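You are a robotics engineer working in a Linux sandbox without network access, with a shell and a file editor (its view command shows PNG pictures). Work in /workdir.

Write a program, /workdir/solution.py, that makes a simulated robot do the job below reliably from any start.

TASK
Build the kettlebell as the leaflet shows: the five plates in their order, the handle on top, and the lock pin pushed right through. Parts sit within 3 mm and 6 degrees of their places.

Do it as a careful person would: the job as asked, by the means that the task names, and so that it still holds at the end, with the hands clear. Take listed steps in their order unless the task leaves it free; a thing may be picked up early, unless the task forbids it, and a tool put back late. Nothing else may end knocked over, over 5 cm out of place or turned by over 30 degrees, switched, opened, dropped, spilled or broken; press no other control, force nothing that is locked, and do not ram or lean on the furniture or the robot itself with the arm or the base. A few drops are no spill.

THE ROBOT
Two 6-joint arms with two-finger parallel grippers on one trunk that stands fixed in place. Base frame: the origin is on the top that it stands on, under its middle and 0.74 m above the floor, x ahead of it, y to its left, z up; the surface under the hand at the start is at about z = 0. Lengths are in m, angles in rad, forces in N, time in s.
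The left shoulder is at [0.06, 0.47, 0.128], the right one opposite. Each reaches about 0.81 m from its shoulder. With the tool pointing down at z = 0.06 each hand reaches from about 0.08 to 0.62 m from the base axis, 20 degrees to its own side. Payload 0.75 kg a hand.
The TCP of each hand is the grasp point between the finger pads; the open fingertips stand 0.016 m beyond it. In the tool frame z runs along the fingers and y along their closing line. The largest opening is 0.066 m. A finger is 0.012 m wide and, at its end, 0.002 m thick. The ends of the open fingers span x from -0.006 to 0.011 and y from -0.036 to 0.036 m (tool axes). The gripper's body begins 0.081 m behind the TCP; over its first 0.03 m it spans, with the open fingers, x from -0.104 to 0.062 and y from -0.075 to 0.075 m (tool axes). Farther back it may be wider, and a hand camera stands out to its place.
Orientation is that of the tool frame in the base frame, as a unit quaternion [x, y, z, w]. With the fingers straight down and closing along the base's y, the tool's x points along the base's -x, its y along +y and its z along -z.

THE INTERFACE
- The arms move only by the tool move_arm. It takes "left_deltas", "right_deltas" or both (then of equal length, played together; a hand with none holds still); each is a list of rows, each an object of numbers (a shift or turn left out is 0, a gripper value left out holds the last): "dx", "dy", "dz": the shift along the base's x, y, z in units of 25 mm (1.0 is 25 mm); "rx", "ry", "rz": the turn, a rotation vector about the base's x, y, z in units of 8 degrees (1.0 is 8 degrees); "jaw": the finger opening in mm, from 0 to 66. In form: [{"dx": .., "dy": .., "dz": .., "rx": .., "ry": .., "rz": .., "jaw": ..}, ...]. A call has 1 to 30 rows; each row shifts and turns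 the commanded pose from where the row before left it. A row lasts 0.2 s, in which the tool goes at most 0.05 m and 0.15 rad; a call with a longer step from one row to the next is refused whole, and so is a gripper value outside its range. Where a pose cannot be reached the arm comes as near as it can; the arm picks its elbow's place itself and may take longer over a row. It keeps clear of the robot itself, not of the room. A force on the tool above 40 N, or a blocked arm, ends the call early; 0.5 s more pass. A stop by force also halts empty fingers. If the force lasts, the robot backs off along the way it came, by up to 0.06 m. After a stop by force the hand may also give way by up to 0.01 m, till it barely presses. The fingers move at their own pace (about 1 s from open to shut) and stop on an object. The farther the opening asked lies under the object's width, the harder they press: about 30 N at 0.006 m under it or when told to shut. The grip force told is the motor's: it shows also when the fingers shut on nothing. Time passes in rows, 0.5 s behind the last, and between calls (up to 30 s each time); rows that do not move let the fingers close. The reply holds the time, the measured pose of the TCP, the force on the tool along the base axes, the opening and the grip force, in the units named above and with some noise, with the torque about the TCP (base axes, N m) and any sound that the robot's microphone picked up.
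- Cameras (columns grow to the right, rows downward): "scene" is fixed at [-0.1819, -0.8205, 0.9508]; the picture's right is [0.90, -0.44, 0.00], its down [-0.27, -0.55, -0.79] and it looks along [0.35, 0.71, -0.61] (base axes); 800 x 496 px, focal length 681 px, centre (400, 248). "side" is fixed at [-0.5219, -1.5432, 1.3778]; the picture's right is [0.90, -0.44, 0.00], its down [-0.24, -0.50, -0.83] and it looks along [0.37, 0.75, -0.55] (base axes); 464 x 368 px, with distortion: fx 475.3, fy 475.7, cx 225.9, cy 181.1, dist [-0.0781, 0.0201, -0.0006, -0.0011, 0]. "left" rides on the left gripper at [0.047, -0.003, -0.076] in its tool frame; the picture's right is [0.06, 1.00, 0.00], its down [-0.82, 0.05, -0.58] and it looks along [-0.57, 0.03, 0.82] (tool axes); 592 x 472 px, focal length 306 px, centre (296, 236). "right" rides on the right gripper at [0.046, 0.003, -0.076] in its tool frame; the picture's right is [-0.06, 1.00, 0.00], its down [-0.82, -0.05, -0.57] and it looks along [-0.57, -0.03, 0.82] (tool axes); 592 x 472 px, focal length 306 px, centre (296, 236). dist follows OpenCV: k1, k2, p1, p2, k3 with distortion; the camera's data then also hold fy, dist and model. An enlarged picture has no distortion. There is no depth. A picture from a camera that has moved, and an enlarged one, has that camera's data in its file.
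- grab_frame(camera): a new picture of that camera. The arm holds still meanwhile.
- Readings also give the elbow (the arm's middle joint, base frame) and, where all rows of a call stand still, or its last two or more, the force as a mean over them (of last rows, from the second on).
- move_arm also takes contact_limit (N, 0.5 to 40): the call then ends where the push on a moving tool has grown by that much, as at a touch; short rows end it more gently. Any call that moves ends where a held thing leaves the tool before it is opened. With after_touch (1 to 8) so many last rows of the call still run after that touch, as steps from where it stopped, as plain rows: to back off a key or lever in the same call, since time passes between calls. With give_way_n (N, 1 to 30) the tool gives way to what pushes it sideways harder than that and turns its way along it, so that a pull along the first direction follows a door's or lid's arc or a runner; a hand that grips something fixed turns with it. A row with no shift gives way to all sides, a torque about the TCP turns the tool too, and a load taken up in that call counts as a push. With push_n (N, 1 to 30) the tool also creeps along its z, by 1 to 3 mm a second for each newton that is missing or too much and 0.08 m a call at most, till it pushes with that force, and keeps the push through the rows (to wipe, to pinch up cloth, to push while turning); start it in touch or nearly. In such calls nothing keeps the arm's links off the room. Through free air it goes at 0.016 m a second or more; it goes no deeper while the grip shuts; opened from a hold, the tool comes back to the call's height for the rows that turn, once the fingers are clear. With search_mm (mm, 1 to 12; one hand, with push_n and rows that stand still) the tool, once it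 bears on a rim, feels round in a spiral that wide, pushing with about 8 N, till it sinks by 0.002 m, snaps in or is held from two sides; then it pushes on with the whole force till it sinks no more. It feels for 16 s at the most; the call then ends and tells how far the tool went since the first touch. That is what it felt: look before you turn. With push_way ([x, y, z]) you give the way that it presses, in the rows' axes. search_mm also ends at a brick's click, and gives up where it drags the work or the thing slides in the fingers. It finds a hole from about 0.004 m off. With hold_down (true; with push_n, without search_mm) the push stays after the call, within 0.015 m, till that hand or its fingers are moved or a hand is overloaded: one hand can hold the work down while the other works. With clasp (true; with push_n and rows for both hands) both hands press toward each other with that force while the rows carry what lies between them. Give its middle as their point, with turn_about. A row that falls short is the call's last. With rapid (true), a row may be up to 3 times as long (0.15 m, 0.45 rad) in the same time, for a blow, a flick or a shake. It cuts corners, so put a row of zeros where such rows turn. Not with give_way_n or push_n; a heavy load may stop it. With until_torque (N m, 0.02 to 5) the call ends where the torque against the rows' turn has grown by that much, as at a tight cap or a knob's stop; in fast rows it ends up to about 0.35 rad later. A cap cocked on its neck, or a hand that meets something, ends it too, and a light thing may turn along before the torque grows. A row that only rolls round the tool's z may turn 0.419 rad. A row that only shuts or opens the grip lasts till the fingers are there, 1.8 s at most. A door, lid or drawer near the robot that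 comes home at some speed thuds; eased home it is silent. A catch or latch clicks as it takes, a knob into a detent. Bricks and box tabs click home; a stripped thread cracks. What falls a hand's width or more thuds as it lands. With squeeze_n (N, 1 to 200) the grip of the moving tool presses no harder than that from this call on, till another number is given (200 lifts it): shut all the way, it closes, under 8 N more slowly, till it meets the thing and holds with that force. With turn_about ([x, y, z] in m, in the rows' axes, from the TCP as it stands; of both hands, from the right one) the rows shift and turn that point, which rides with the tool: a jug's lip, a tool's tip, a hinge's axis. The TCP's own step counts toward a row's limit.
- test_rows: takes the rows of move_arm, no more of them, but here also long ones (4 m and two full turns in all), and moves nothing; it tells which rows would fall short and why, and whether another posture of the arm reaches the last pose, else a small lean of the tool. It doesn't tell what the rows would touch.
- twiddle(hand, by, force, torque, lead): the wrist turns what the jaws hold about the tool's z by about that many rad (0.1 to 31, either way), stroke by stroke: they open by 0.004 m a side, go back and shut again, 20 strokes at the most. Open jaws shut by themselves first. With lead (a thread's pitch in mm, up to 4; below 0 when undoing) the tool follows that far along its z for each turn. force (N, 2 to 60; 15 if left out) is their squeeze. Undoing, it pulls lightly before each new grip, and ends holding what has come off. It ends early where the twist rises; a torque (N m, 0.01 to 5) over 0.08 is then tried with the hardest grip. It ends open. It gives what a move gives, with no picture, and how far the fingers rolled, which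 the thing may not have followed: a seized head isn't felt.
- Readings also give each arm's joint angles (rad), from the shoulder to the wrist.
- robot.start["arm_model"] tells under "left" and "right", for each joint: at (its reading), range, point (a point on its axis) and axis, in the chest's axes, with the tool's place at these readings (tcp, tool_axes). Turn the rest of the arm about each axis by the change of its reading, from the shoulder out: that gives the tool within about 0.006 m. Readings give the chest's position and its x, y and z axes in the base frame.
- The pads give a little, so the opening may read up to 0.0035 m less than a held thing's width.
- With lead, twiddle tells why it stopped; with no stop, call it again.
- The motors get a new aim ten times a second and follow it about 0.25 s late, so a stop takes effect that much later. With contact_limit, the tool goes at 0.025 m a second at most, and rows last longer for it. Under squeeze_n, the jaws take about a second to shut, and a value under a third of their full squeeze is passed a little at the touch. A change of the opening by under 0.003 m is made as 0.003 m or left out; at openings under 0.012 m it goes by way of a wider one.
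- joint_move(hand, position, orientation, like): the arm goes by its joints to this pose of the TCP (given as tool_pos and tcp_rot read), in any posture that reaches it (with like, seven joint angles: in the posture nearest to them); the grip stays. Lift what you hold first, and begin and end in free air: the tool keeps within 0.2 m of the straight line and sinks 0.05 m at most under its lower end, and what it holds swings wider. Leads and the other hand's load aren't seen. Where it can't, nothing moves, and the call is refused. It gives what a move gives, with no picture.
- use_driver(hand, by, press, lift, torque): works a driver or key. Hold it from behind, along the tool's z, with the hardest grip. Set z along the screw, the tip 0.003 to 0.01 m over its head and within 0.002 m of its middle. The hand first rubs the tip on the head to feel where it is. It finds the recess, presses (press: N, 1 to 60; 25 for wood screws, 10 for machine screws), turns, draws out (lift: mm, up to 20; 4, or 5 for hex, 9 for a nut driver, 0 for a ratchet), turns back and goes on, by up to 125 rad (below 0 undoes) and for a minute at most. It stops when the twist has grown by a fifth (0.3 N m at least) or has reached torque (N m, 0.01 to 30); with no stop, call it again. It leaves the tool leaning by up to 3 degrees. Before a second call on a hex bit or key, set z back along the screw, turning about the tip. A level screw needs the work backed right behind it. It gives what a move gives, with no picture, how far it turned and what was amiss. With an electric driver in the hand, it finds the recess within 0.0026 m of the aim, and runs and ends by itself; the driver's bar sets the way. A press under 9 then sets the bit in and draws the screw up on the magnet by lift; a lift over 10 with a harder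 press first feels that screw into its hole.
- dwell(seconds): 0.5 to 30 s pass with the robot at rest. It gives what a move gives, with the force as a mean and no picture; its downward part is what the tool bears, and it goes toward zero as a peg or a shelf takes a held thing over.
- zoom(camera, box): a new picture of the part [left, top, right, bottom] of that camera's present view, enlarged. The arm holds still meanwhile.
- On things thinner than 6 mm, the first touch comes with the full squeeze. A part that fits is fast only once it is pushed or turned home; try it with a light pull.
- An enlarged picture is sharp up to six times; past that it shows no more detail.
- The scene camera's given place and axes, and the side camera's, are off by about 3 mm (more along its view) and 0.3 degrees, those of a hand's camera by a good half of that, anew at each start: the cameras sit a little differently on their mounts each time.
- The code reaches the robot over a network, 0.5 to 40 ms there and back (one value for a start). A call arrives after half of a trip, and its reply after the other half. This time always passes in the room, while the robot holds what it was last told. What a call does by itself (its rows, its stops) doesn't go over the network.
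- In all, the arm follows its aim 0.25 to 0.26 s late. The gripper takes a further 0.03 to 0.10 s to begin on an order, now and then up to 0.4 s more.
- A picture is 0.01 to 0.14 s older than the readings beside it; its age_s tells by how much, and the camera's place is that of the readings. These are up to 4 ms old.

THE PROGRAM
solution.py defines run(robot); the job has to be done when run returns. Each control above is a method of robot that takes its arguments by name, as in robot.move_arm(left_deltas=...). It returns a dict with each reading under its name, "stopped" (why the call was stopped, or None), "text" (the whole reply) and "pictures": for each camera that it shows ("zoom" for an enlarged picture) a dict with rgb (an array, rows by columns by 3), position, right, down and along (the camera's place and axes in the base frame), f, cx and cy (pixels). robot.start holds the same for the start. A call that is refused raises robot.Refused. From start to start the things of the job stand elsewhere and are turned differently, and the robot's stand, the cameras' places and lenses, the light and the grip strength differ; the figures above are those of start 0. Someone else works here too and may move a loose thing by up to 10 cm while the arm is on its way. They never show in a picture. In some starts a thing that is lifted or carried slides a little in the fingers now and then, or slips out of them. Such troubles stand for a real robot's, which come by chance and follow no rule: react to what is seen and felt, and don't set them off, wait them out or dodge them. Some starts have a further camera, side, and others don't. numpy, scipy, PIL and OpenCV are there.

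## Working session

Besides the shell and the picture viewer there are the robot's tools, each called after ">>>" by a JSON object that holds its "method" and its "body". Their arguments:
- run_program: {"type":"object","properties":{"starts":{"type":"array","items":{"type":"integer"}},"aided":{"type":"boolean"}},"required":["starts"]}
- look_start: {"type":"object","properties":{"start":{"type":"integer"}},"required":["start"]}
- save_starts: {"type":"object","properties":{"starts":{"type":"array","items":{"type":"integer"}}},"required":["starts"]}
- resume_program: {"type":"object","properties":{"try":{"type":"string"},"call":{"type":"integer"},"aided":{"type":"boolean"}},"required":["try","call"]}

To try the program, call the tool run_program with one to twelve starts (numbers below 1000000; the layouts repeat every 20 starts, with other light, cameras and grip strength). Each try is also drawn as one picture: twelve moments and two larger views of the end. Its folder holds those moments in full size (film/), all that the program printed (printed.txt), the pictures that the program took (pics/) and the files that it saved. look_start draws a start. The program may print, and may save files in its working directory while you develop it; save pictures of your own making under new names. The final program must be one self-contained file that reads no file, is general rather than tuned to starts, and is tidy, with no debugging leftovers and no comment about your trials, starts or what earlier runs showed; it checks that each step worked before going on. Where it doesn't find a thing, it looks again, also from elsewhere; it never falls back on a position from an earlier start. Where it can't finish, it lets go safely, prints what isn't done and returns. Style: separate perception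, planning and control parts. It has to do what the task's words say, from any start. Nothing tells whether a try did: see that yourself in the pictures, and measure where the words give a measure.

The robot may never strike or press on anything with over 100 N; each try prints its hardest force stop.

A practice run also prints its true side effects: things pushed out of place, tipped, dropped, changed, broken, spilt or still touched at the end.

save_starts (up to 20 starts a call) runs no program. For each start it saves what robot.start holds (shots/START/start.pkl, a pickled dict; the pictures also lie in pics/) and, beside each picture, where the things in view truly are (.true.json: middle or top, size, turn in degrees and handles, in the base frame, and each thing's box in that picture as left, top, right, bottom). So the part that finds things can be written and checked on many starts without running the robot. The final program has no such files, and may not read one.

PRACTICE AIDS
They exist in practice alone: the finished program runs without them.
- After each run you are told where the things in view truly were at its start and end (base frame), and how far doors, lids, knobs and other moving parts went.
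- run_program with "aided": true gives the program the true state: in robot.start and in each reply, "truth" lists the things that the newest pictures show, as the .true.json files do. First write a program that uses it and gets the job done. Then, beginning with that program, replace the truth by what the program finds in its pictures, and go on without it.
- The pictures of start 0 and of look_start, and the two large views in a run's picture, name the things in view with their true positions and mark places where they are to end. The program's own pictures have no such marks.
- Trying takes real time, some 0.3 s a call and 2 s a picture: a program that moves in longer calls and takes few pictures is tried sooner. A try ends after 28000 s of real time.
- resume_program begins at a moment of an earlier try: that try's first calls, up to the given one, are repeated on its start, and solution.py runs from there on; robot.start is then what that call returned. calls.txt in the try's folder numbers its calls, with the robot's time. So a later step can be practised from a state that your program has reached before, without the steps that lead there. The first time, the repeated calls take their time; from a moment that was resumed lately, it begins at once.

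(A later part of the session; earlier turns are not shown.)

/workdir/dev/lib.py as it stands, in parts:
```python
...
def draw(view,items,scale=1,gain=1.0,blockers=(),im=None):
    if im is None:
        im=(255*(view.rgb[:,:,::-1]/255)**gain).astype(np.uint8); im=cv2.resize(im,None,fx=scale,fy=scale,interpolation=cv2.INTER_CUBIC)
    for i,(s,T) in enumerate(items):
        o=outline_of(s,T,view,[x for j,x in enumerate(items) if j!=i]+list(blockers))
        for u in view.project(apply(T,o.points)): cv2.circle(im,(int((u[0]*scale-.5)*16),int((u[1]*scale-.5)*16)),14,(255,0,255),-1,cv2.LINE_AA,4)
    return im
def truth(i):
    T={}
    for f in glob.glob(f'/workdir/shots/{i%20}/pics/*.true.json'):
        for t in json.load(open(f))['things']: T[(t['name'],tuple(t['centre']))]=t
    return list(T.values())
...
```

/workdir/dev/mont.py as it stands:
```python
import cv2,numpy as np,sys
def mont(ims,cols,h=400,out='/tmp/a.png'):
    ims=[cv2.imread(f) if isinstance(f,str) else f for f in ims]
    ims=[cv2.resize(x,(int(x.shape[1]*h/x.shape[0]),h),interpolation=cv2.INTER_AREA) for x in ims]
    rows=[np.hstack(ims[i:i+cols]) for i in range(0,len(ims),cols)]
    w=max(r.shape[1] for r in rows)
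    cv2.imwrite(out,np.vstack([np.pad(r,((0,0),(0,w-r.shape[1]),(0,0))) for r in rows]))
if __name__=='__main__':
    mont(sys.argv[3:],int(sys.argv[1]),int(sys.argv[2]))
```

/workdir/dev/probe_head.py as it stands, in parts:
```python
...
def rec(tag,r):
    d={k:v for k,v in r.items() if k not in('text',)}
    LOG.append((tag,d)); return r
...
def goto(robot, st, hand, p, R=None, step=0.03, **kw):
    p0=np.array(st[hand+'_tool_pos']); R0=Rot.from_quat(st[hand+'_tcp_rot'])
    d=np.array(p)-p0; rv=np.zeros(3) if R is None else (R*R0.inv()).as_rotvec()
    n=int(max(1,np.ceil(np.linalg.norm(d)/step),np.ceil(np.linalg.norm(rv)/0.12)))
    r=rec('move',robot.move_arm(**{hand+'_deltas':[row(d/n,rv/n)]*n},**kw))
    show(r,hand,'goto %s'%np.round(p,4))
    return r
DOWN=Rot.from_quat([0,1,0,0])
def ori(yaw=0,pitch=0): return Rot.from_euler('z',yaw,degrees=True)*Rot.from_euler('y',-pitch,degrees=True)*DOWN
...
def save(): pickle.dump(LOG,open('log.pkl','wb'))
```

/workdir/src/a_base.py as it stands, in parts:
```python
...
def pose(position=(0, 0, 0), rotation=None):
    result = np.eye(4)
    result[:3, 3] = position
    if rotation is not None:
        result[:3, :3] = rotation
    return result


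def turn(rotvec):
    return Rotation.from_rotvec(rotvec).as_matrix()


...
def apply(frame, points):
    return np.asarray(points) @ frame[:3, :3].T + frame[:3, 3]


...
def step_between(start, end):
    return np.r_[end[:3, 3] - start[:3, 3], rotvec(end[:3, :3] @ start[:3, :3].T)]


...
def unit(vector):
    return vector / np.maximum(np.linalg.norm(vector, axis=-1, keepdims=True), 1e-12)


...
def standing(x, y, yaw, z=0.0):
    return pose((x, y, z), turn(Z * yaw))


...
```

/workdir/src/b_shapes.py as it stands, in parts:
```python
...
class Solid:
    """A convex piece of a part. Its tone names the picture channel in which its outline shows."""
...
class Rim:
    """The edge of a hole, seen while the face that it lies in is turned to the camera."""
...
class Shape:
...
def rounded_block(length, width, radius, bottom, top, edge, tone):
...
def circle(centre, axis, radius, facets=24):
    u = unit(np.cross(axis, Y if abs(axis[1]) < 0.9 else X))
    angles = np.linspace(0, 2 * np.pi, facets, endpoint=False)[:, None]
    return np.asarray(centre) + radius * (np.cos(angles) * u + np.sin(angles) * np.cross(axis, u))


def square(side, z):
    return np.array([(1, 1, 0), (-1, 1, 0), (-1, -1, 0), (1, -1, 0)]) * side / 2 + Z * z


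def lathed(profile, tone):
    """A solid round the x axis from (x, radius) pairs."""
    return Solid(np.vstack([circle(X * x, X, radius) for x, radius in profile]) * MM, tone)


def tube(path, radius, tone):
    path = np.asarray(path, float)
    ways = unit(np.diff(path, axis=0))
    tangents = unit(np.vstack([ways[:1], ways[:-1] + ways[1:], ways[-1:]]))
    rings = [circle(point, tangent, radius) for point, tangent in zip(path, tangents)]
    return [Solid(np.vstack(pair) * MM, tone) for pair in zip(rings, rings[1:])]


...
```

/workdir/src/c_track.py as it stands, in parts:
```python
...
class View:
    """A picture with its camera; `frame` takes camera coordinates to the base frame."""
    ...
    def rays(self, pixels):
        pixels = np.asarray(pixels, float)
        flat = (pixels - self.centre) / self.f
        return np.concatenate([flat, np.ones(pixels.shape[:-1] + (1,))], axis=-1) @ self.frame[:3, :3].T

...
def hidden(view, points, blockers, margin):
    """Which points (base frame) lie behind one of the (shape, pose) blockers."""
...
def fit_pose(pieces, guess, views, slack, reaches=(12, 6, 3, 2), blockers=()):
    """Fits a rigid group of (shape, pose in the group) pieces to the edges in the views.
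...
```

View /tmp/a.png

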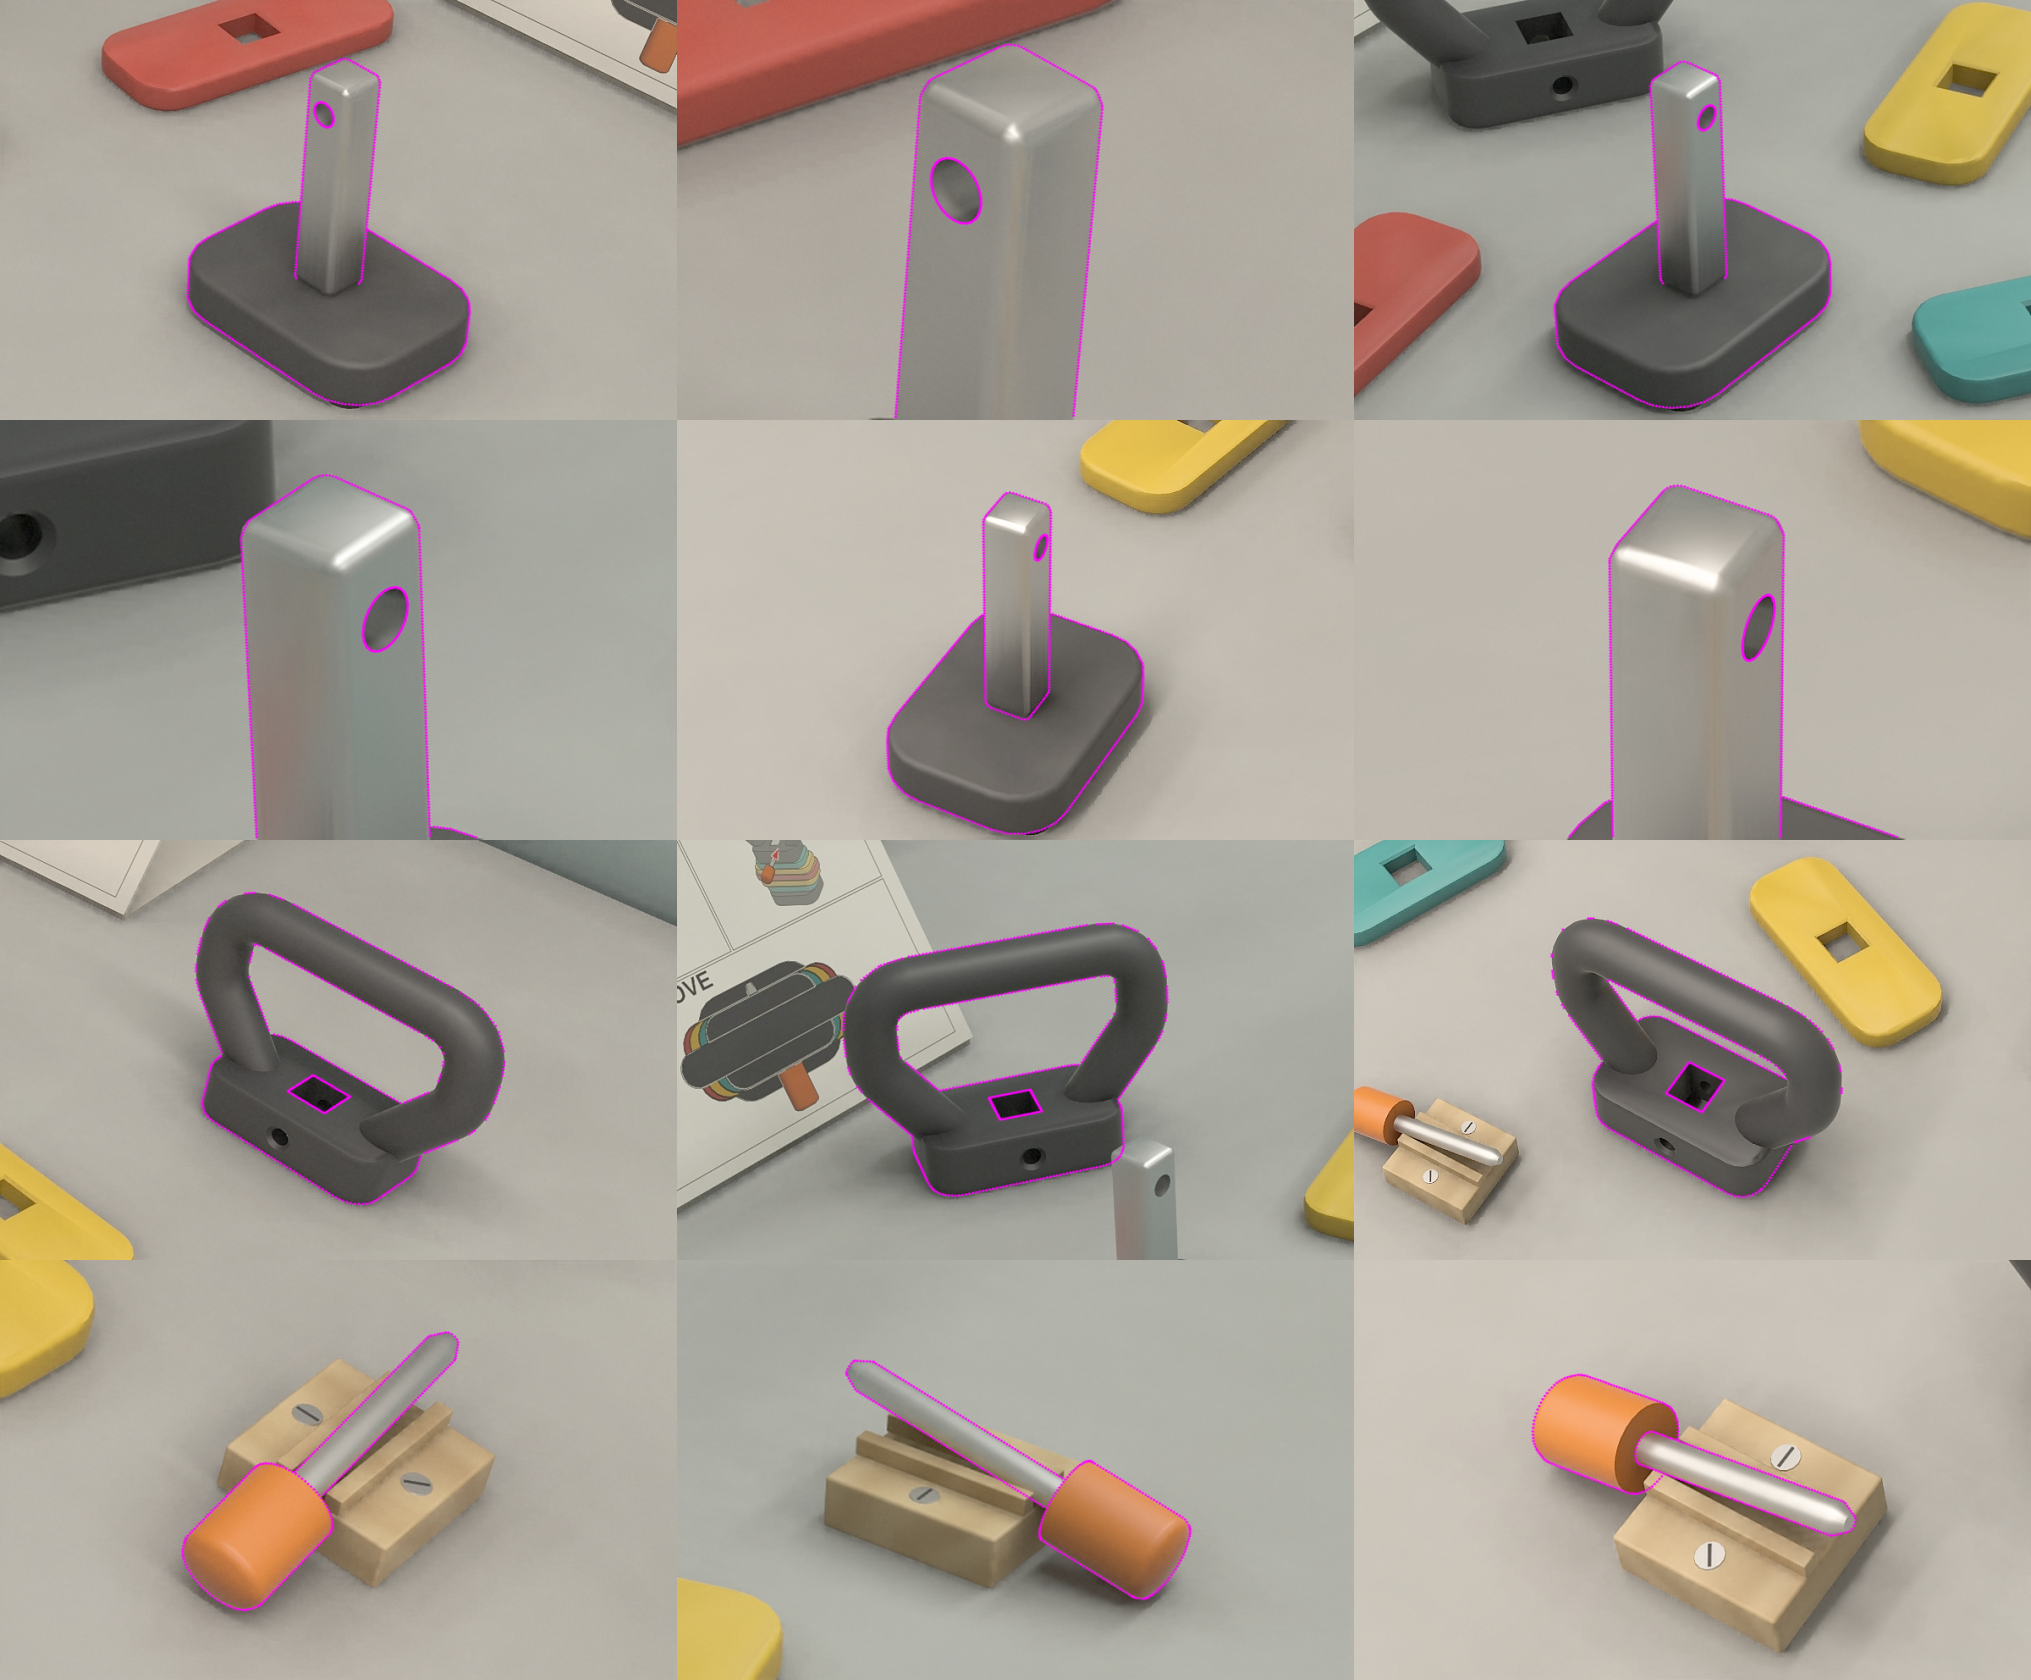

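```bash
cd /workdir; ls src dev; sed -i "s/free=\['W','r','H','e','hole'\]/free=['r','e','hole']/; s/free=\[k for k in p if k not in('z0',)\]/free=[k for k in p if k not in('z0','W')]/; s/slack=(.01,.01,.004,.004,.004,.05)/slack=(.01,.01,.001,.004,.004,.05)/" dev/shapefit.py; python3 dev/shapefit.py plate > /tmp/p.txt & python3 dev/shapefit.py handle | tail -5; wait; tail -4 /tmp/p.txt
cat dev/probe_head.py > solution.py; cat >> solution.py <<'E'
def look(pos,target,roll_ref,mount):
    pass
def run(robot):
    sys.stdout=open('out.txt','w')
    st=rec('start',robot.start)
    T={}
    for t in st['truth']: T.setdefault(t['name'],t)
    base=np.array(T['kettlebell base']['centre'])*[1,1,0]
    rng=np.random.default_rng(1)
    for hand,s in(('left',1),('right',-1)):
        other='right' if hand=='left' else 'left'
        st=goto(robot,st,other,[0.3,-0.42*s,0.28],DOWN)
        last=None
        for k in range(22):
            if k%2==0 or k>=14:
                yaw=rng.uniform(-100,40)*s; pitch=rng.uniform(-15,30)
                p=base+[rng.uniform(-.12,.03),s*rng.uniform(0.02,.14),rng.uniform(.17,.24)]
                if k>=18: p=base+[0,0,.17]; yaw=-90*s; pitch=10
            if k%2==1 or k>=18: p=p+rng.uniform(-.03,.03,3)*[1,1,.5]
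            st=goto(robot,st,hand,p,ori(yaw,pitch))
            rec('grab '+hand,robot.grab_frame(camera=hand))
    save()
E
```

```text
dev:
fit0.py
lib.py
mont.py
probe_head.py
shapefit.py

src:
a_base.py
b_shapes.py
c_track.py
{'L': 98.39, 'W': 56.0, 'r': 14.14, 'H': 28.28, 'e': 3.15, 'hole': 20.92, 'tr': 12.47, 'x0': 37.13, 'z0': 24.0, 'x1': 66.25, 'z1': 62.41, 'x2': 66.95, 'z2': 104.91, 'd1': 6.51, 'd2': 23.24} med 0.127
[ 492.92 -118.86   -1.5     0.06   -0.21   87.43]
[ 467.78 -116.08   -3.2    -0.14   -0.09   58.98]
[ 435.72 -116.9    -3.13   -0.1    -0.42  177.6 ]
[[37.1, 24.0], [62.3, 57.2], [65.3, 62.7], [66.4, 68.9], [66.6, 81.7], [65.3, 91.8], [61.0, 99.1], [53.9, 103.5], [43.7, 104.9]]
{'dL': 0.0, 'W': 56.0, 'r': 16.8, 'H': 13.0, 'e': 2.13, 'hole': 20.69} med 0.195
[328.2  -60.32  -0.07  -0.36   0.73 -95.27]
[ 310.11 -216.8    -2.63   -0.04    0.08  -75.  ]
[452.71  15.85  -9.     2.     0.91 -27.93]
```

>>> {"method": "run_program", "body": {"starts": [6,17,3], "aided": true}}

```text
start 6: the program ran to its end; ended at 84 s after 90 calls; force stops 0; side effects: none; picture: runs/005_start6/film.png
truly, at the start (base frame, m): teal weight plate middle [0.145, 0.083, 0.007], turned -13.0 degrees; yellow weight plate middle [0.3, -0.118, 0.007], turned -125.0 degrees; red weight plate middle [0.466, 0.195, 0.007], turned 87.0 degrees; yellow weight plate middle [0.329, 0.255, 0.007], turned 49.0 degrees; teal weight plate middle [0.117, -0.118, 0.007], turned 51.0 degrees; kettlebell handle middle [0.424, -0.128, 0.06], turned 94.0 degrees; lock pin middle [0.282, -0.3, 0.021], turned -90.0 degrees; kettlebell base middle [0.296, 0.03, 0.058], turned -90.0 degrees; leaflet middle [0.643, 0.119, 0.133], turned -87.0 degrees
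truly, at the end (base frame, m): teal weight plate middle [0.145, 0.083, 0.007], turned -13.0 degrees; yellow weight plate middle [0.3, -0.118, 0.007], turned -125.0 degrees; red weight plate middle [0.466, 0.195, 0.007], turned 87.0 degrees; yellow weight plate middle [0.329, 0.255, 0.007], turned 49.0 degrees; teal weight plate middle [0.117, -0.118, 0.007], turned 51.0 degrees; kettlebell handle middle [0.424, -0.128, 0.06], turned 94.0 degrees; lock pin middle [0.282, -0.3, 0.021], turned -90.0 degrees; kettlebell base middle [0.296, 0.03, 0.058], turned -90.0 degrees; leaflet middle [0.643, 0.119, 0.133], turned -87.0 degrees

start 17: the program ran to its end; ended at 84 s after 90 calls; force stops 0; side effects: none; picture: runs/005_start17/film.png
truly, at the start (base frame, m): teal weight plate middle [0.075, 0.178, 0.007], turned 75.0 degrees; yellow weight plate middle [0.25, -0.156, 0.007], turned -103.0 degrees; red weight plate middle [0.42, 0.198, 0.007], turned -142.0 degrees; yellow weight plate middle [0.264, 0.272, 0.007], turned 81.0 degrees; teal weight plate middle [0.133, -0.122, 0.007], turned -99.0 degrees; kettlebell handle middle [0.411, -0.015, 0.06], turned 91.0 degrees; lock pin middle [0.282, -0.3, 0.021], turned -90.0 degrees; kettlebell base middle [0.296, 0.03, 0.058], turned -90.0 degrees; leaflet middle [0.621, -0.015, 0.133], turned -88.0 degrees
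truly, at the end (base frame, m): teal weight plate middle [0.075, 0.178, 0.007], turned 75.0 degrees; yellow weight plate middle [0.25, -0.156, 0.007], turned -103.0 degrees; red weight plate middle [0.42, 0.198, 0.007], turned -142.0 degrees; yellow weight plate middle [0.264, 0.272, 0.007], turned 81.0 degrees; teal weight plate middle [0.133, -0.122, 0.007], turned -99.0 degrees; kettlebell handle middle [0.411, -0.015, 0.06], turned 91.0 degrees; lock pin middle [0.282, -0.3, 0.021], turned -90.0 degrees; kettlebell base middle [0.296, 0.03, 0.058], turned -90.0 degrees; leaflet middle [0.621, -0.015, 0.133], turned -88.0 degrees

start 3: the program ran to its end; ended at 85 s after 90 calls; force stops 0; side effects: none; picture: runs/005_start3/film.png
truly, at the start (base frame, m): teal weight plate middle [0.183, 0.021, 0.007], turned 170.0 degrees; yellow weight plate middle [0.34, -0.155, 0.007], turned -84.0 degrees; red weight plate middle [0.492, 0.275, 0.007], turned -152.0 degrees; yellow weight plate middle [0.343, 0.248, 0.007], turned -89.0 degrees; teal weight plate middle [0.226, -0.14, 0.007], turned -83.0 degrees; kettlebell handle middle [0.523, -0.21, 0.06], turned 150.0 degrees; lock pin middle [0.332, -0.3, 0.021], turned -90.0 degrees; kettlebell base middle [0.346, 0.03, 0.058], turned -90.0 degrees; leaflet middle [0.68, 0.107, 0.133], turned -90.0 degrees
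truly, at the end (base frame, m): teal weight plate middle [0.183, 0.021, 0.007], turned 170.0 degrees; yellow weight plate middle [0.34, -0.155, 0.007], turned -84.0 degrees; red weight plate middle [0.492, 0.275, 0.007], turned -152.0 degrees; yellow weight plate middle [0.343, 0.248, 0.007], turned -89.0 degrees; teal weight plate middle [0.226, -0.14, 0.007], turned -83.0 degrees; kettlebell handle middle [0.523, -0.21, 0.06], turned 150.0 degrees; lock pin middle [0.332, -0.3, 0.021], turned -90.0 degrees; kettlebell base middle [0.346, 0.03, 0.058], turned -90.0 degrees; leaflet middle [0.68, 0.107, 0.133], turned -90.0 degrees
```

```bash
cd /workdir; cat >> src/b_shapes.py <<'E'

PLATE_LENGTHS = {"teal": 112, "yellow": 128, "red": 138}
PLATE_THICKNESS = 13 * MM
BASE_TOP, POST_TOP = 22 * MM, 116 * MM
BAR_HEIGHT, CROSS_HOLE = 105 * MM, 14 * MM
KNOB_LENGTH, SHAFT_LENGTH = 29 * MM, 64 * MM


def plate_shape(colour):
    rims = [Rim(square(21, 13) * MM, Z, colour), Rim(square(21, 0) * MM, -Z, colour)]
    return Shape([rounded_block(PLATE_LENGTHS[colour], 56, 16.8, 0, 13, 2.1, colour)], rims)


def base_shape():
    foot = rounded_block(104, 76, 21.8, 1.8, 22, 2.8, "dark")
    post = rounded_block(20.1, 20.1, 3.2, 19, 116, 3.15, "steel")
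    return Shape([foot, post], [Rim(circle((0, 10 * s, 102), Y, 5) * MM, s * Y, "light") for s in (1, -1)])


def handle_shape():
    half = [(37.1, 24), (62.3, 57.2), (65.3, 62.7), (66.4, 68.9), (66.6, 81.7), (65.3, 91.8), (61, 99.1),
            (53.9, 103.5), (43.7, 104.9)]
    path = [(x, 0, z) for x, z in half] + [(-x, 0, z) for x, z in half[::-1]]
    block = rounded_block(98.3, 56, 14.1, 0, 28.1, 3.1, "dark")
    return Shape([block] + tube(path, 12.5, "dark"), [Rim(square(21, 28.1) * MM, Z, "light")])


def pin_shape():
    """The origin is where the shaft leaves the knob; x points to the tip."""
    knob = lathed([(-29, 8.2), (-28.2, 10.1), (-26.3, 11), (0, 11)], "orange")
    return Shape([knob, lathed([(0, 4), (59.9, 4), (64, 2)], "steel")])


SHAPES = {**{colour: plate_shape(colour) for colour in PLATE_LENGTHS},
          "base": base_shape(), "handle": handle_shape(), "pin": pin_shape()}


def finger_shape(opening):
    """Both fingers in the tool frame."""
    half = opening / 2 / MM
    corners = np.array([(-7, 0, 17), (7, 0, 17), (-7, 4, 17), (7, 4, 17), (-32, -1, -62), (32, -1, -62),
                        (-32, 22, -62), (32, 22, -62), (-17, 17, -20), (17, 17, -20)])
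    return Shape([Solid((corners + Y * half) * (1, side, 1) * MM) for side in (1, -1)])

E
cat >> dev/lib.py <<'E'
def tool_of(r,hand): return pose(r[hand+'_tool_pos'],Rotation.from_quat(r[hand+'_tcp_rot']).as_matrix())
def world_items(s):
    out=[]
    for t in truth(s):
        n=t['name']; k=n.split()[0] if 'plate' in n else n.split()[-1]
        if k=='leaflet': continue
        if k=='pin': out.append([k,pose(t['centre'],turn(-Y*13*DEG))@pose((-0.017,0,0))]); continue
        out.append([k,standing(*t['centre'][:2],np.radians(t['yaw']))])
    return out
def hullmask(view,shape,T):
    m=np.zeros(view.rgb.shape[:2],np.uint8); ys,xs=np.mgrid[0:m.shape[0]:2,0:m.shape[1]:2]
    P=view.frame[:3,3]+view.rays(np.c_[xs.ravel(),ys.ravel()]+.5)
    return cv2.resize(hidden(view,P,[(shape,T)],0).reshape(xs.shape).astype(np.uint8),m.shape[::-1])
E
cat > dev/camfit.py <<'E'
exec(open('/workdir/dev/lib.py').read())
def run(s,folder):
    L=pickle.load(open(f'{folder}/log.pkl','rb')); items=world_items(s); out=[]; last=L[0][1]
    for tag,r in L:
        if tag=='move': last=r
        if not tag.startswith('grab'): continue
        hand=tag.split()[1]; v=View(r['pictures'][hand]); tool=tool_of(last,hand); v.blockers=[(finger_shape(last[hand+'_grip_width']),tool)]
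        out.append(dict(hand=hand,v=v,tool=tool,q=np.array(last[hand+'_joint angles']),r=last,G=None))
    for rd in range(3):
        for o in out:
            v=o['v']; O=pose(v.frame[:3,3]); pieces=[(SHAPES[k],inv(O)@T) for k,T in items if k!='pin']
            f=fit_pose(pieces,O if rd==0 else o['G']@O,[v],np.array([.02]*3+[.1]*3),reaches=(36,30,20,12,6,3,2) if rd==0 else (4,2))
            o['G']=f.frame@inv(O); o['fit']=f; o['true']=inv(o['G'])@o['tool']
        if rd==2: break
        vs=[]
        for o in out:
            if o['fit'].support>.6:
                import copy; v=copy.copy(o['v']); v.frame=inv(o['G'])@v.frame; v.blockers=[(v.blockers[0][0],o['true'])]; vs.append(v)
        for i,it in enumerate(items):
            if it[0] not in('pin','base'):
                it[1]=fit_pose([(SHAPES[it[0]],np.eye(4))],it[1],vs,np.array([.001,.001,1e-5,1e-5,1e-5,.02]),reaches=(4,2),blockers=[(SHAPES[k],T) for j,(k,T) in enumerate(items) if j!=i]).frame
    pickle.dump((out,items,L[0][1]['arm_model']),open(f'/tmp/cam{s}.pkl','wb'))
if __name__=='__main__':
    run(int(sys.argv[1]),sys.argv[2])
E
export OMP_NUM_THREADS=1; time (python3 dev/camfit.py 6 runs/005_start6 & python3 dev/camfit.py 17 runs/005_start17; wait;  python3 dev/camfit.py 3 runs/005_start3)
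cat > dev/t.py <<'E'
exec(open('/workdir/dev/lib.py').read())
out,items,am=pickle.load(open('/tmp/cam6.pkl','rb'))
for o in out[::2]: print(o['hand'][0],'%.2f %4d'%(o['fit'].support,o['fit'].count),o['tool'][:3,3]*1000,o['q'][[0,1,3,4,5,6]],step_between(o['tool'],o['true'])/[MM,MM,MM,DEG,DEG,DEG])
ims=[]
for o in [out[i] for i in(0,7,19,24,30,42)]:
    im=draw(o['v'],[(SHAPES[k],o['G']@T) for k,T in items],gain=.7); m=hullmask(o['v'],*o['v'].blockers[0])
    cv2.drawContours(im,cv2.findContours(m,0,1)[0],-1,(0,255,0),1); ims.append(im)
mont(ims,3,472)
E
python3 dev/t.py
```

```text
l 0.98  411 [199.7 163.2 193.9] [ 1.35 -0.27  2.05 -0.41  1.08  1.  ] [-11.27  -1.62  -0.38  -1.72   2.39  -0.65]
l 0.89  287 [286.7 117.5 194.6] [0.94 0.34 1.24 0.13 1.75 0.56] [-5.17 -5.4   2.91 -3.87  1.34 -0.37]
l 0.89  304 [212.7  78.6 214.1] [ 1.19  0.19  1.37  0.02  1.56 -0.22] [-7.42 -4.26  3.34 -3.23  2.35 -0.71]
l 0.94  304 [253.9  86.4 193.3] [ 1.25  0.31  1.31 -0.33  1.64  1.85] [-8.63 -2.79 -2.03 -2.32  2.74 -1.26]
l 0.92  348 [269.  157.2 163.4] [ 1.12 -0.04  1.87 -0.29  1.14  1.  ] [-8.62 -3.47  1.19 -2.36  1.93 -0.23]
l 0.95  381 [264.3  85.  231.5] [ 1.24  0.1   1.5  -0.37  1.34  1.11] [-8.86 -2.3   0.06 -2.09  2.28 -1.45]
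l 0.93  379 [279.7 139.2 181.5] [ 0.89 -0.06  1.84  0.21  1.05 -0.56] [-2.92 -2.35  6.55 -3.54  0.51  0.52]
l 0.97  273 [311.9 105.3 190.4] [ 1.16  0.26  1.41 -0.43  1.47  1.53] [-7.73 -2.56 -2.78 -2.26  2.44 -1.3 ]
l 0.94  364 [246.5 158.8 204.7] [0.96 0.03 1.62 0.12 1.52 1.55] [-5.86 -5.17  3.64 -3.65  1.25 -0.24]
l 0.93  259 [276.3  26.3 162.1] [ 1.08  0.38  1.28  0.09  1.34 -0.5 ] [-5.49 -2.54  4.5  -3.48  1.29 -0.22]
l 0.93  305 [308.1  44.1 153.1] [ 1.    0.39  1.28  0.1   1.34 -0.58] [-4.57 -3.84  4.63 -3.66  1.21 -0.21]
r 0.90  373 [232.1 -43.7 215.8] [1.13 0.41 1.04 0.13 1.76 1.11] [ 1.   -1.95  3.94 -0.72  0.47 -3.17]
r 0.97  340 [243.  -30.8 163.8] [ 1.18  0.44  1.16 -0.02  1.57  1.21] [-0.02 -0.91  3.37 -0.38  0.3  -3.38]
r 0.92  449 [318.6 -84.  218.9] [ 0.96  0.26  1.27  0.04  1.46 -0.02] [-0.32 -4.9   2.76  0.23  1.02 -3.27]
r 0.97  378 [191.7 -48.3 191.5] [ 1.33  0.26  1.36 -0.14  1.49  1.28] [ 0.65 -2.01  2.84  0.1   0.41 -3.22]
r 0.90  407 [250.  -13.3 239.4] [ 1.19  0.25  1.23 -0.04  1.34  0.18] [-0.12 -5.54  1.81  0.52  1.34 -3.11]
r 0.90  312 [206.4 -40.7 186.4] [ 1.21  0.13  1.58  0.08  1.13 -0.25] [ 0.89 -6.49  2.07  0.16  1.48 -3.06]
r 0.92  350 [256.1 -28.6 210.5] [ 1.27  0.32  1.23 -0.28  1.45  1.05] [-0.5  -2.86  1.92  0.79  0.47 -3.06]
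r 0.95  421 [271.  -38.8 201.9] [ 1.13  0.42  1.06 -0.03  1.64  1.23] [ 0.05 -1.47  3.33 -0.1   0.36 -3.27]
r 0.85  346 [ 223.8 -112.1  192.4] [1.03 0.14 1.53 0.22 1.51 1.48] [ 1.07 -1.78  3.67 -0.91  0.75 -3.17]
r 0.95  368 [292.   49.7 169.1] [ 1.11  0.73  0.66  0.1   1.61 -0.44] [ 1.2  -5.27  3.57 -0.04  1.1  -3.15]
r 0.91  327 [279.1  34.3 188.7] [ 1.14  0.59  0.85  0.07  1.52 -0.43] [ 0.78 -6.26  3.52  0.04  1.16 -3.15]
real	0m53.884s
user	1m8.118s
sys	0m7.085s
```

View /tmp/a.png

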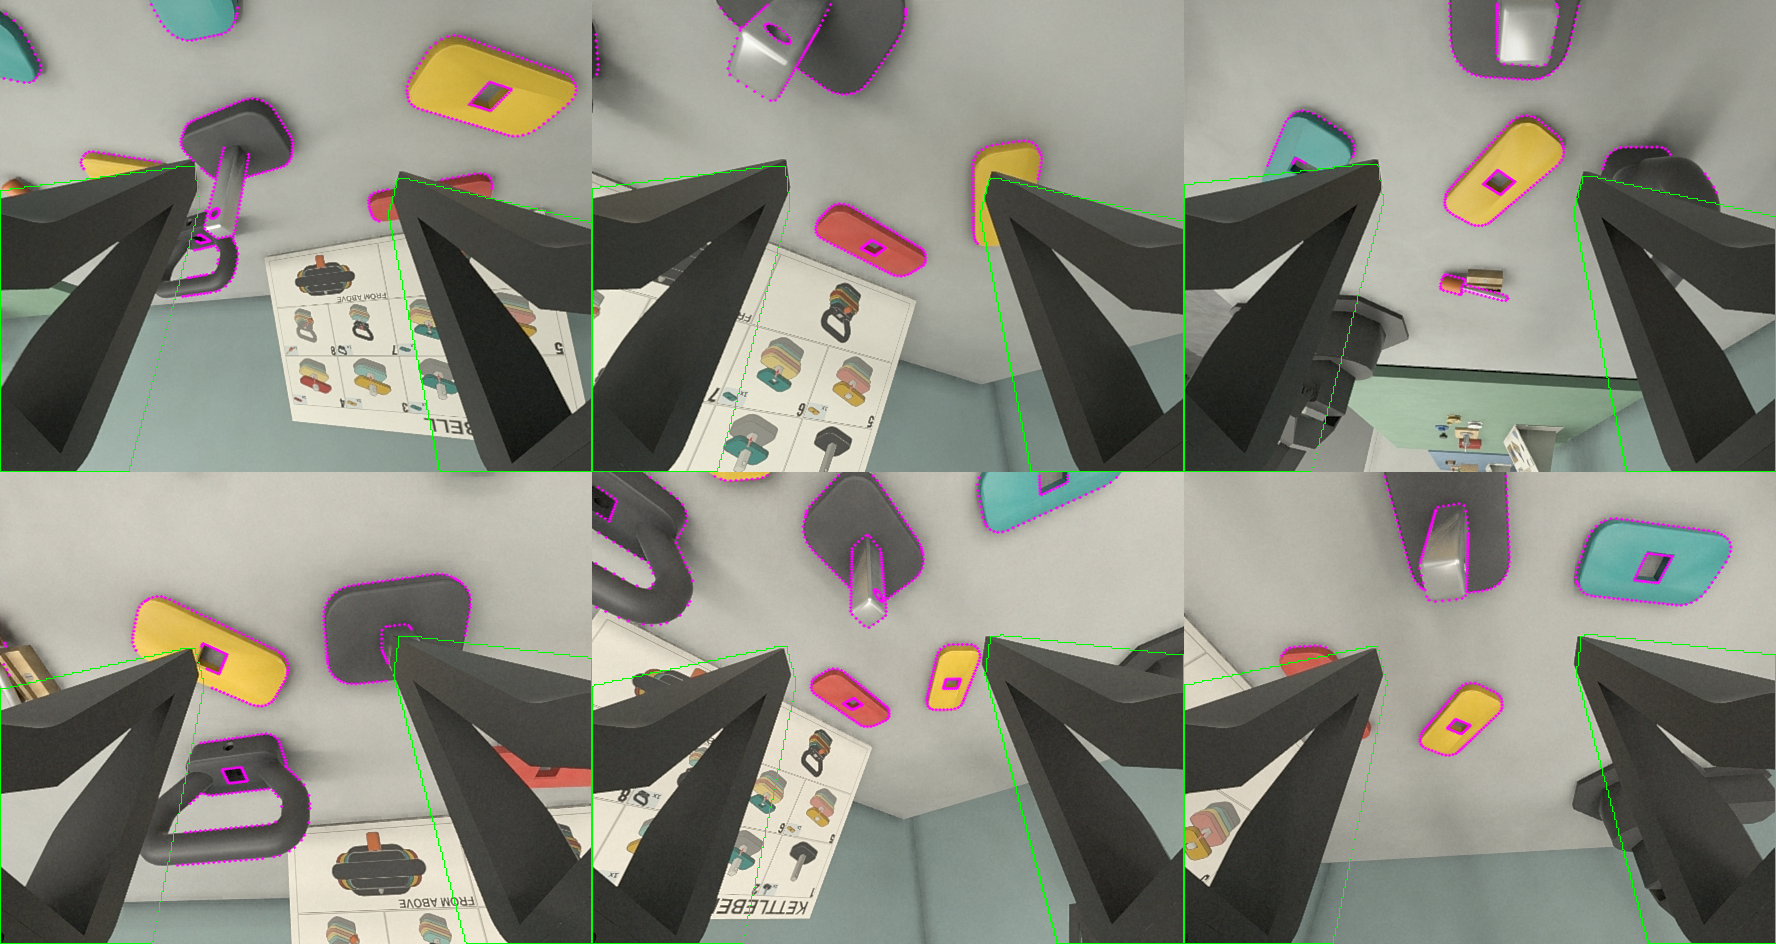

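```bash
cd /workdir; cat > dev/kin.py <<'E'
exec(open('/workdir/dev/lib.py').read())
J6=[0,1,3,4,5,6]
def fk(m,q):
    T=pose((0,0,.128)); axes=[];pts=[]
    for j in J6:
        a=unit(np.array(m['axis'][j])); p=np.array(m['point'][j]); axes.append(T[:3,:3]@a); pts.append(apply(T,p))
        R=turn(a*(q[j]-m['at'][j])); T=T@pose(p-R@p,R)
    return T@pose(m['tcp'],Rotation.from_matrix(np.array(m['tool_axes']).T).as_matrix()),np.array(axes),np.array(pts)
S=np.array([MM]*3+[DEG]*3)
for s in (6,17,3):
    out,items,am=pickle.load(open(f'/tmp/cam{s}.pkl','rb'))
    for hand in('left','right'):
        O=[o for o in out if o['hand']==hand and o['fit'].support>.75 and o['fit'].count>200]
        e=np.array([step_between(fk(am[hand],o['q'])[0],o['tool'])/S for o in O])
        A=[];b=[];G=[];B=[];M=[]
        for o in O:
            T,ax,pt=fk(am[hand],o['q']); J=np.c_[np.cross(ax,T[:3,3]-pt),ax].T; R=T[:3,:3]
            A.append(J*DEG/S[:,None]); M.append(np.block([[R,0*R],[0*R,R]]))
            # gravity torque from lumped masses
            masses=[(1,(pt[1]+pt[2])/2,.8),(2,(pt[2]+pt[3])/2,.9),(3,pt[4],.5),(4,pt[5],.3),(5,apply(T,(-0.015,0,-.11)),.6)]
            g=np.array([sum(m*9.81*np.cross(c-pt[j],-Z)@ax[j] for k,c,m in masses if k>=j) for j in range(6)])
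            G.append(J*g*DEG/S[:,None]); tq=J.T@np.r_[o['r'][hand+'_contact_force'],o['r'][hand+'_torque']]
            B.append(J*np.sign(tq)*DEG/S[:,None]); o['g']=g
            b.append(step_between(o['tool'],o['true'])/S); o['dq']=np.linalg.solve(J,b[-1]*S)/DEG
        b=np.concatenate(b); A,M,G,B=map(np.vstack,(A,M,G,B)); W=np.tile([1,1,1,4,4,4],len(O))
        print(s,hand,len(O),'fk rms',np.sqrt((e**2).mean(0)),'raw',np.sqrt((b.reshape(-1,6)**2).mean(0)))
        for name,D,pr in(('off',A,[3]*6),('off+mount',np.c_[A,M],[3]*6+[2]*3+[.3]*3),('+grav',np.c_[A,M,G[:,1:5]],[3]*6+[2]*3+[.3]*3+[2]*4),('+backl',np.c_[A,M,G[:,1:5],B],[3]*6+[2]*3+[.3]*3+[2]*4+[1]*6)):
            x=np.linalg.solve((D*W[:,None]**2).T@D/.25+np.diag(1/np.square(pr)),(D*W[:,None]**2).T@b/.25)
            print('   ',name,np.sqrt(((b-D@x).reshape(-1,6)**2).mean(0)),x if name in('off+mount','+grav') else x[-6:] if name=='+backl' else '')
E
python3 dev/kin.py
```

```text
6 left 21 fk rms [0.26 0.23 0.33 0.06 0.07 0.07] raw [7.26 4.5  3.49 2.98 1.85 0.78]
    off [1.4  2.14 1.3  0.5  0.14 0.12] 
    off+mount [0.7  1.94 1.2  0.45 0.14 0.1 ] [-0.44 -0.98  1.47  3.21 -2.38 -1.15  0.52 -0.18 -3.67 -0.22 -0.18  0.01]
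    +grav [0.69 1.94 0.53 0.47 0.14 0.09] [-0.47 -1.46  4.46  3.2  -2.36 -1.19  0.53 -0.49 -3.42 -0.21 -0.2   0.01  0.06 -0.59  0.21  0.25]
    +backl [0.69 1.9  0.49 0.47 0.14 0.08] [ 0.02 -0.1   0.16 -0.03 -0.09  0.02]
6 right 22 fk rms [0.35 0.26 0.36 0.08 0.06 0.06] raw [0.78 3.94 3.   0.49 0.91 3.2 ]
    off [0.63 2.15 0.48 0.22 0.12 0.11] 
    off+mount [0.49 0.78 0.39 0.16 0.1  0.1 ] [-0.62 -0.1   0.28  0.53  0.33  2.65  1.54  1.67 -3.97  0.03 -0.25  0.03]
    +grav [0.48 0.8  0.34 0.15 0.11 0.1 ] [-0.62  0.1   0.67  0.49  0.35  2.65  1.62  1.8  -4.18 -0.03 -0.24  0.03 -0.02 -0.07  0.07 -0.26]
    +backl [0.51 0.73 0.34 0.14 0.11 0.1 ] [ 0.01 -0.05  0.08  0.   -0.02  0.02]
17 left 22 fk rms [0.26 0.18 0.31 0.06 0.06 0.07] raw [2.08 5.79 1.74 0.61 1.95 3.65]
    off [0.81 1.05 0.66 0.23 0.15 0.15] 
    off+mount [0.63 0.94 0.62 0.24 0.16 0.13] [ 1.13  0.07  0.3  -1.23 -1.58 -2.43 -0.29  0.84 -0.92 -0.09 -0.06  0.02]
    +grav [0.64 1.01 0.55 0.22 0.16 0.13] [ 1.14 -0.01  0.34 -1.2  -1.63 -2.43 -0.17  0.97 -0.86 -0.13 -0.02  0.02  0.01 -0.01 -0.2   0.23]
    +backl [0.63 1.   0.52 0.22 0.16 0.11] [-0.   -0.05  0.08 -0.02 -0.06  0.01]
17 right 21 fk rms [0.28 0.23 0.42 0.08 0.07 0.06] raw [1.78 3.05 3.59 0.76 2.4  0.54]
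    off [0.57 0.95 0.56 0.18 0.18 0.11] 
    off+mount [0.48 0.48 0.52 0.12 0.13 0.09] [ 1.01  0.19  0.08 -2.43 -0.72  1.41 -1.04 -0.2   1.54  0.27 -0.06  0.01]
    +grav [0.48 0.46 0.52 0.11 0.14 0.09] [ 1.02  0.18 -0.02 -2.4  -0.74  1.41 -1.08 -0.33  1.66  0.3  -0.07  0.01  0.    0.02 -0.05  0.25]
    +backl [0.48 0.44 0.5  0.11 0.14 0.09] [ 0.   -0.04  0.06 -0.   -0.04  0.  ]
3 left 18 fk rms [0.26 0.22 0.32 0.07 0.06 0.06] raw [6.2  5.1  2.36 3.66 2.32 3.94]
    off [4.8  1.4  1.27 0.17 1.17 0.12] 
    off+mount [3.95 1.09 1.48 0.16 1.17 0.12] [-0.62 -1.19  0.34  3.06 -1.12  3.32  0.5  -1.88  6.28  0.07 -0.09 -0.03]
    +grav [4.02 1.15 0.73 0.16 1.1  0.28] [-0.63 -1.57  5.59  3.04 -0.92  3.25  0.07 -2.13  7.84  0.11 -0.34 -0.03  0.04 -1.08  1.24  2.07]
    +backl [3.73 0.94 0.83 0.14 1.1  0.3 ] [-0.15 -0.2   0.3  -0.03 -0.16 -0.07]
3 right 22 fk rms [0.33 0.24 0.38 0.07 0.05 0.05] raw [1.77 6.12 1.82 1.82 0.8  1.7 ]
    off [0.67 1.62 0.58 0.16 0.14 0.09] 
    off+mount [0.67 0.83 0.49 0.17 0.12 0.07] [-0.6   0.72 -0.65 -0.09  2.   -2.26  0.92  1.48 -2.31 -0.12 -0.07 -0.02]
    +grav [0.67 0.87 0.37 0.15 0.11 0.06] [-0.58  1.15 -0.79 -0.16  2.01 -2.25  1.14  1.61 -2.89 -0.2  -0.02 -0.02 -0.04  0.03 -0.22 -0.61]
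    +backl [0.66 0.89 0.31 0.14 0.11 0.06] [ 0.   -0.03  0.04 -0.01 -0.02  0.01]
```

```bash
cd /workdir; cat >> dev/kin.py <<'E'
        if (s,hand) in((3,'left'),(6,'left')):
            mo=x[6:12]
            for o in sorted(O,key=lambda o:o['g'][4 if s==3 else 3]):
                print('      dq',o['dq'],'g',o['g'][1:],'q',o['q'][J6][1:5])
E
python3 dev/kin.py | grep dq
```

```text
      dq [-0.81 -1.61  1.43  3.35 -2.05 -1.53] g [ 6.42  5.12 -0.22  0.16  0.  ] q [-0.04  1.74  0.2   1.31]
      dq [-0.72 -1.61  1.39  3.2  -2.01 -1.38] g [ 6.31  5.22 -0.19  0.31  0.  ] q [-0.06  1.84  0.21  1.05]
      dq [-0.71 -1.65  1.47  3.18 -1.97 -1.33] g [ 6.58  5.21 -0.18  0.33  0.  ] q [-0.03  1.84  0.21  1.  ]
      dq [-0.55 -1.64  2.08  3.2  -2.76 -1.38] g [ 9.65  5.15 -0.12  0.18  0.  ] q [0.39 1.28 0.1  1.34]
      dq [-0.44 -1.89  2.48  2.97 -2.95 -1.21] g [ 9.59  5.18 -0.11  0.19  0.  ] q [0.38 1.28 0.09 1.34]
      dq [-0.5  -1.98  2.77  3.12 -3.13 -1.37] g [10.16  5.21 -0.11  0.21  0.  ] q [0.46 1.11 0.09 1.41]
      dq [ 1.03  0.89 -1.65  2.02 -0.12  0.76] g [ 8.34  4.89 -0.07 -0.11  0.  ] q [0.24 1.3  0.14 1.82]
      dq [-0.54 -1.46  1.79  3.15 -2.44 -1.25] g [ 9.77  4.9  -0.06 -0.1  -0.  ] q [0.45 1.08 0.13 1.83]
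      dq [-0.48 -1.41  1.57  3.14 -2.38 -1.2 ] g [ 9.04  4.92 -0.06 -0.08  0.  ] q [0.34 1.24 0.13 1.75]
      dq [-0.46 -1.24  1.17  3.41 -2.01 -1.19] g [ 8.17  5.11 -0.04  0.1   0.  ] q [0.19 1.37 0.02 1.56]
      dq [-0.37 -1.12  0.91  3.32 -1.85 -1.17] g [ 7.8   5.12 -0.02  0.13 -0.  ] q [0.14 1.38 0.01 1.57]
      dq [-0.46 -1.34  1.16  3.11 -1.97 -1.19] g [ 6.75  4.97 -0.02 -0.02 -0.  ] q [0.03 1.62 0.12 1.52]
      dq [-0.   -1.06  0.67  2.91 -1.12 -0.72] g [ 6.28  5.03  0.27  0.17 -0.  ] q [-0.04  1.87 -0.29  1.14]
      dq [-0.07 -1.27  0.93  2.94 -1.35 -0.87] g [6.14 5.03 0.27 0.19 0.  ] q [-0.06  1.91 -0.3   1.09]
      dq [-0.28 -1.33  1.66  3.1  -2.2  -0.97] g [ 9.07  4.92  0.33 -0.07  0.  ] q [ 0.34  1.31 -0.3   1.55]
      dq [ 0.49 -1.07  0.65  2.8  -0.97 -0.4 ] g [ 4.59  5.19  0.34  0.25 -0.  ] q [-0.27  2.05 -0.41  1.08]
      dq [ 0.74 -1.01  0.5   2.69 -0.67 -0.24] g [3.95 5.19 0.35 0.24 0.  ] q [-0.35  2.13 -0.42  1.07]
      dq [-0.17 -1.25  1.43  3.18 -1.97 -1.  ] g [ 8.8   4.88  0.35 -0.12 -0.  ] q [ 0.31  1.31 -0.33  1.64]
      dq [-0.13 -1.26  1.13  3.06 -1.64 -1.17] g [7.56 5.21 0.36 0.2  0.  ] q [ 0.1   1.5  -0.37  1.34]
      dq [-0.15 -1.25  1.12  3.08 -1.66 -1.17] g [7.72 5.21 0.37 0.19 0.  ] q [ 0.12  1.45 -0.37  1.37]
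      dq [-0.25 -1.24  1.47  3.09 -1.96 -1.14] g [ 8.57  4.99  0.43 -0.   -0.  ] q [ 0.26  1.41 -0.43  1.47]
      dq [ 2.48 -6.95 10.08  0.19 -8.98  5.44] g [ 9.18  4.87 -0.06 -0.11  0.  ] q [0.36 1.12 0.12 1.88]
      dq [-0.71 -1.38  2.39  3.39 -2.88  3.21] g [10.62  4.84 -0.05 -0.11 -0.  ] q [0.6  0.83 0.11 1.94]
      dq [-0.67 -1.14  1.88  3.34 -2.71  3.22] g [ 9.89  4.9  -0.05 -0.09  0.  ] q [0.47 1.03 0.11 1.84]
      dq [-0.95 -1.01  1.19  3.23 -2.21  3.16] g [ 9.31  4.92  0.36 -0.08 -0.  ] q [ 0.38  1.21 -0.34  1.64]
      dq [-0.9  -0.96  1.36  3.13 -2.36  3.44] g [ 9.64  4.95  0.34 -0.05 -0.  ] q [ 0.42  1.2  -0.31  1.57]
      dq [-0.9  -0.72  1.03  3.21 -2.18  2.95] g [ 7.65  4.97 -0.02 -0.03 -0.  ] q [0.14 1.48 0.12 1.56]
      dq [-0.59 -1.    1.21  3.54 -2.07  3.39] g [ 8.74  5.09 -0.06  0.09  0.  ] q [0.27 1.26 0.03 1.59]
      dq [-0.62 -0.91  1.01  3.54 -1.96  3.35] g [ 8.34  5.11 -0.04  0.13 -0.  ] q [0.21 1.27 0.02 1.6 ]
      dq [-0.58 -1.37  1.68  3.31 -2.2   3.13] g [ 7.29  5.12 -0.24  0.13  0.  ] q [0.07 1.6  0.21 1.36]
      dq [-0.56 -0.97  1.24  3.3  -1.96  3.35] g [10.34  5.16 -0.14  0.16  0.  ] q [0.5  1.12 0.1  1.41]
      dq [-0.79 -0.11 -0.11  3.4  -1.33  3.09] g [ 6.97  5.1   0.23  0.23 -0.  ] q [ 0.04  1.78 -0.25  1.11]
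      dq [-0.85 -0.65  0.54  3.25 -1.85  3.14] g [8.27 5.24 0.34 0.23 0.  ] q [ 0.19  1.35 -0.34  1.36]
      dq [-0.78 -0.16 -0.11  3.47 -1.22  3.02] g [6.8  5.09 0.24 0.24 0.  ] q [ 0.02  1.82 -0.27  1.07]
      dq [-0.86 -0.58  0.5   3.28 -1.87  3.11] g [8.1  5.26 0.34 0.24 0.  ] q [ 0.16  1.41 -0.35  1.32]
      dq [-0.5  -0.95  1.    3.19 -1.89  3.44] g [ 7.12  5.21 -0.22  0.29  0.  ] q [0.04 1.73 0.25 1.09]
      dq [-0.52 -0.99  1.07  3.27 -1.84  3.38] g [ 7.44  5.21 -0.22  0.3   0.  ] q [0.08 1.7  0.25 1.06]
      dq [-0.46 -0.26  0.08  3.17 -1.6   3.46] g [ 4.47  5.24  0.29  0.31 -0.  ] q [-0.29  2.09 -0.37  0.99]
      dq [-0.6  -0.33  0.07  3.31 -1.54  3.3 ] g [5.01 5.24 0.28 0.32 0.  ] q [-0.23  2.01 -0.34  1.  ]
```

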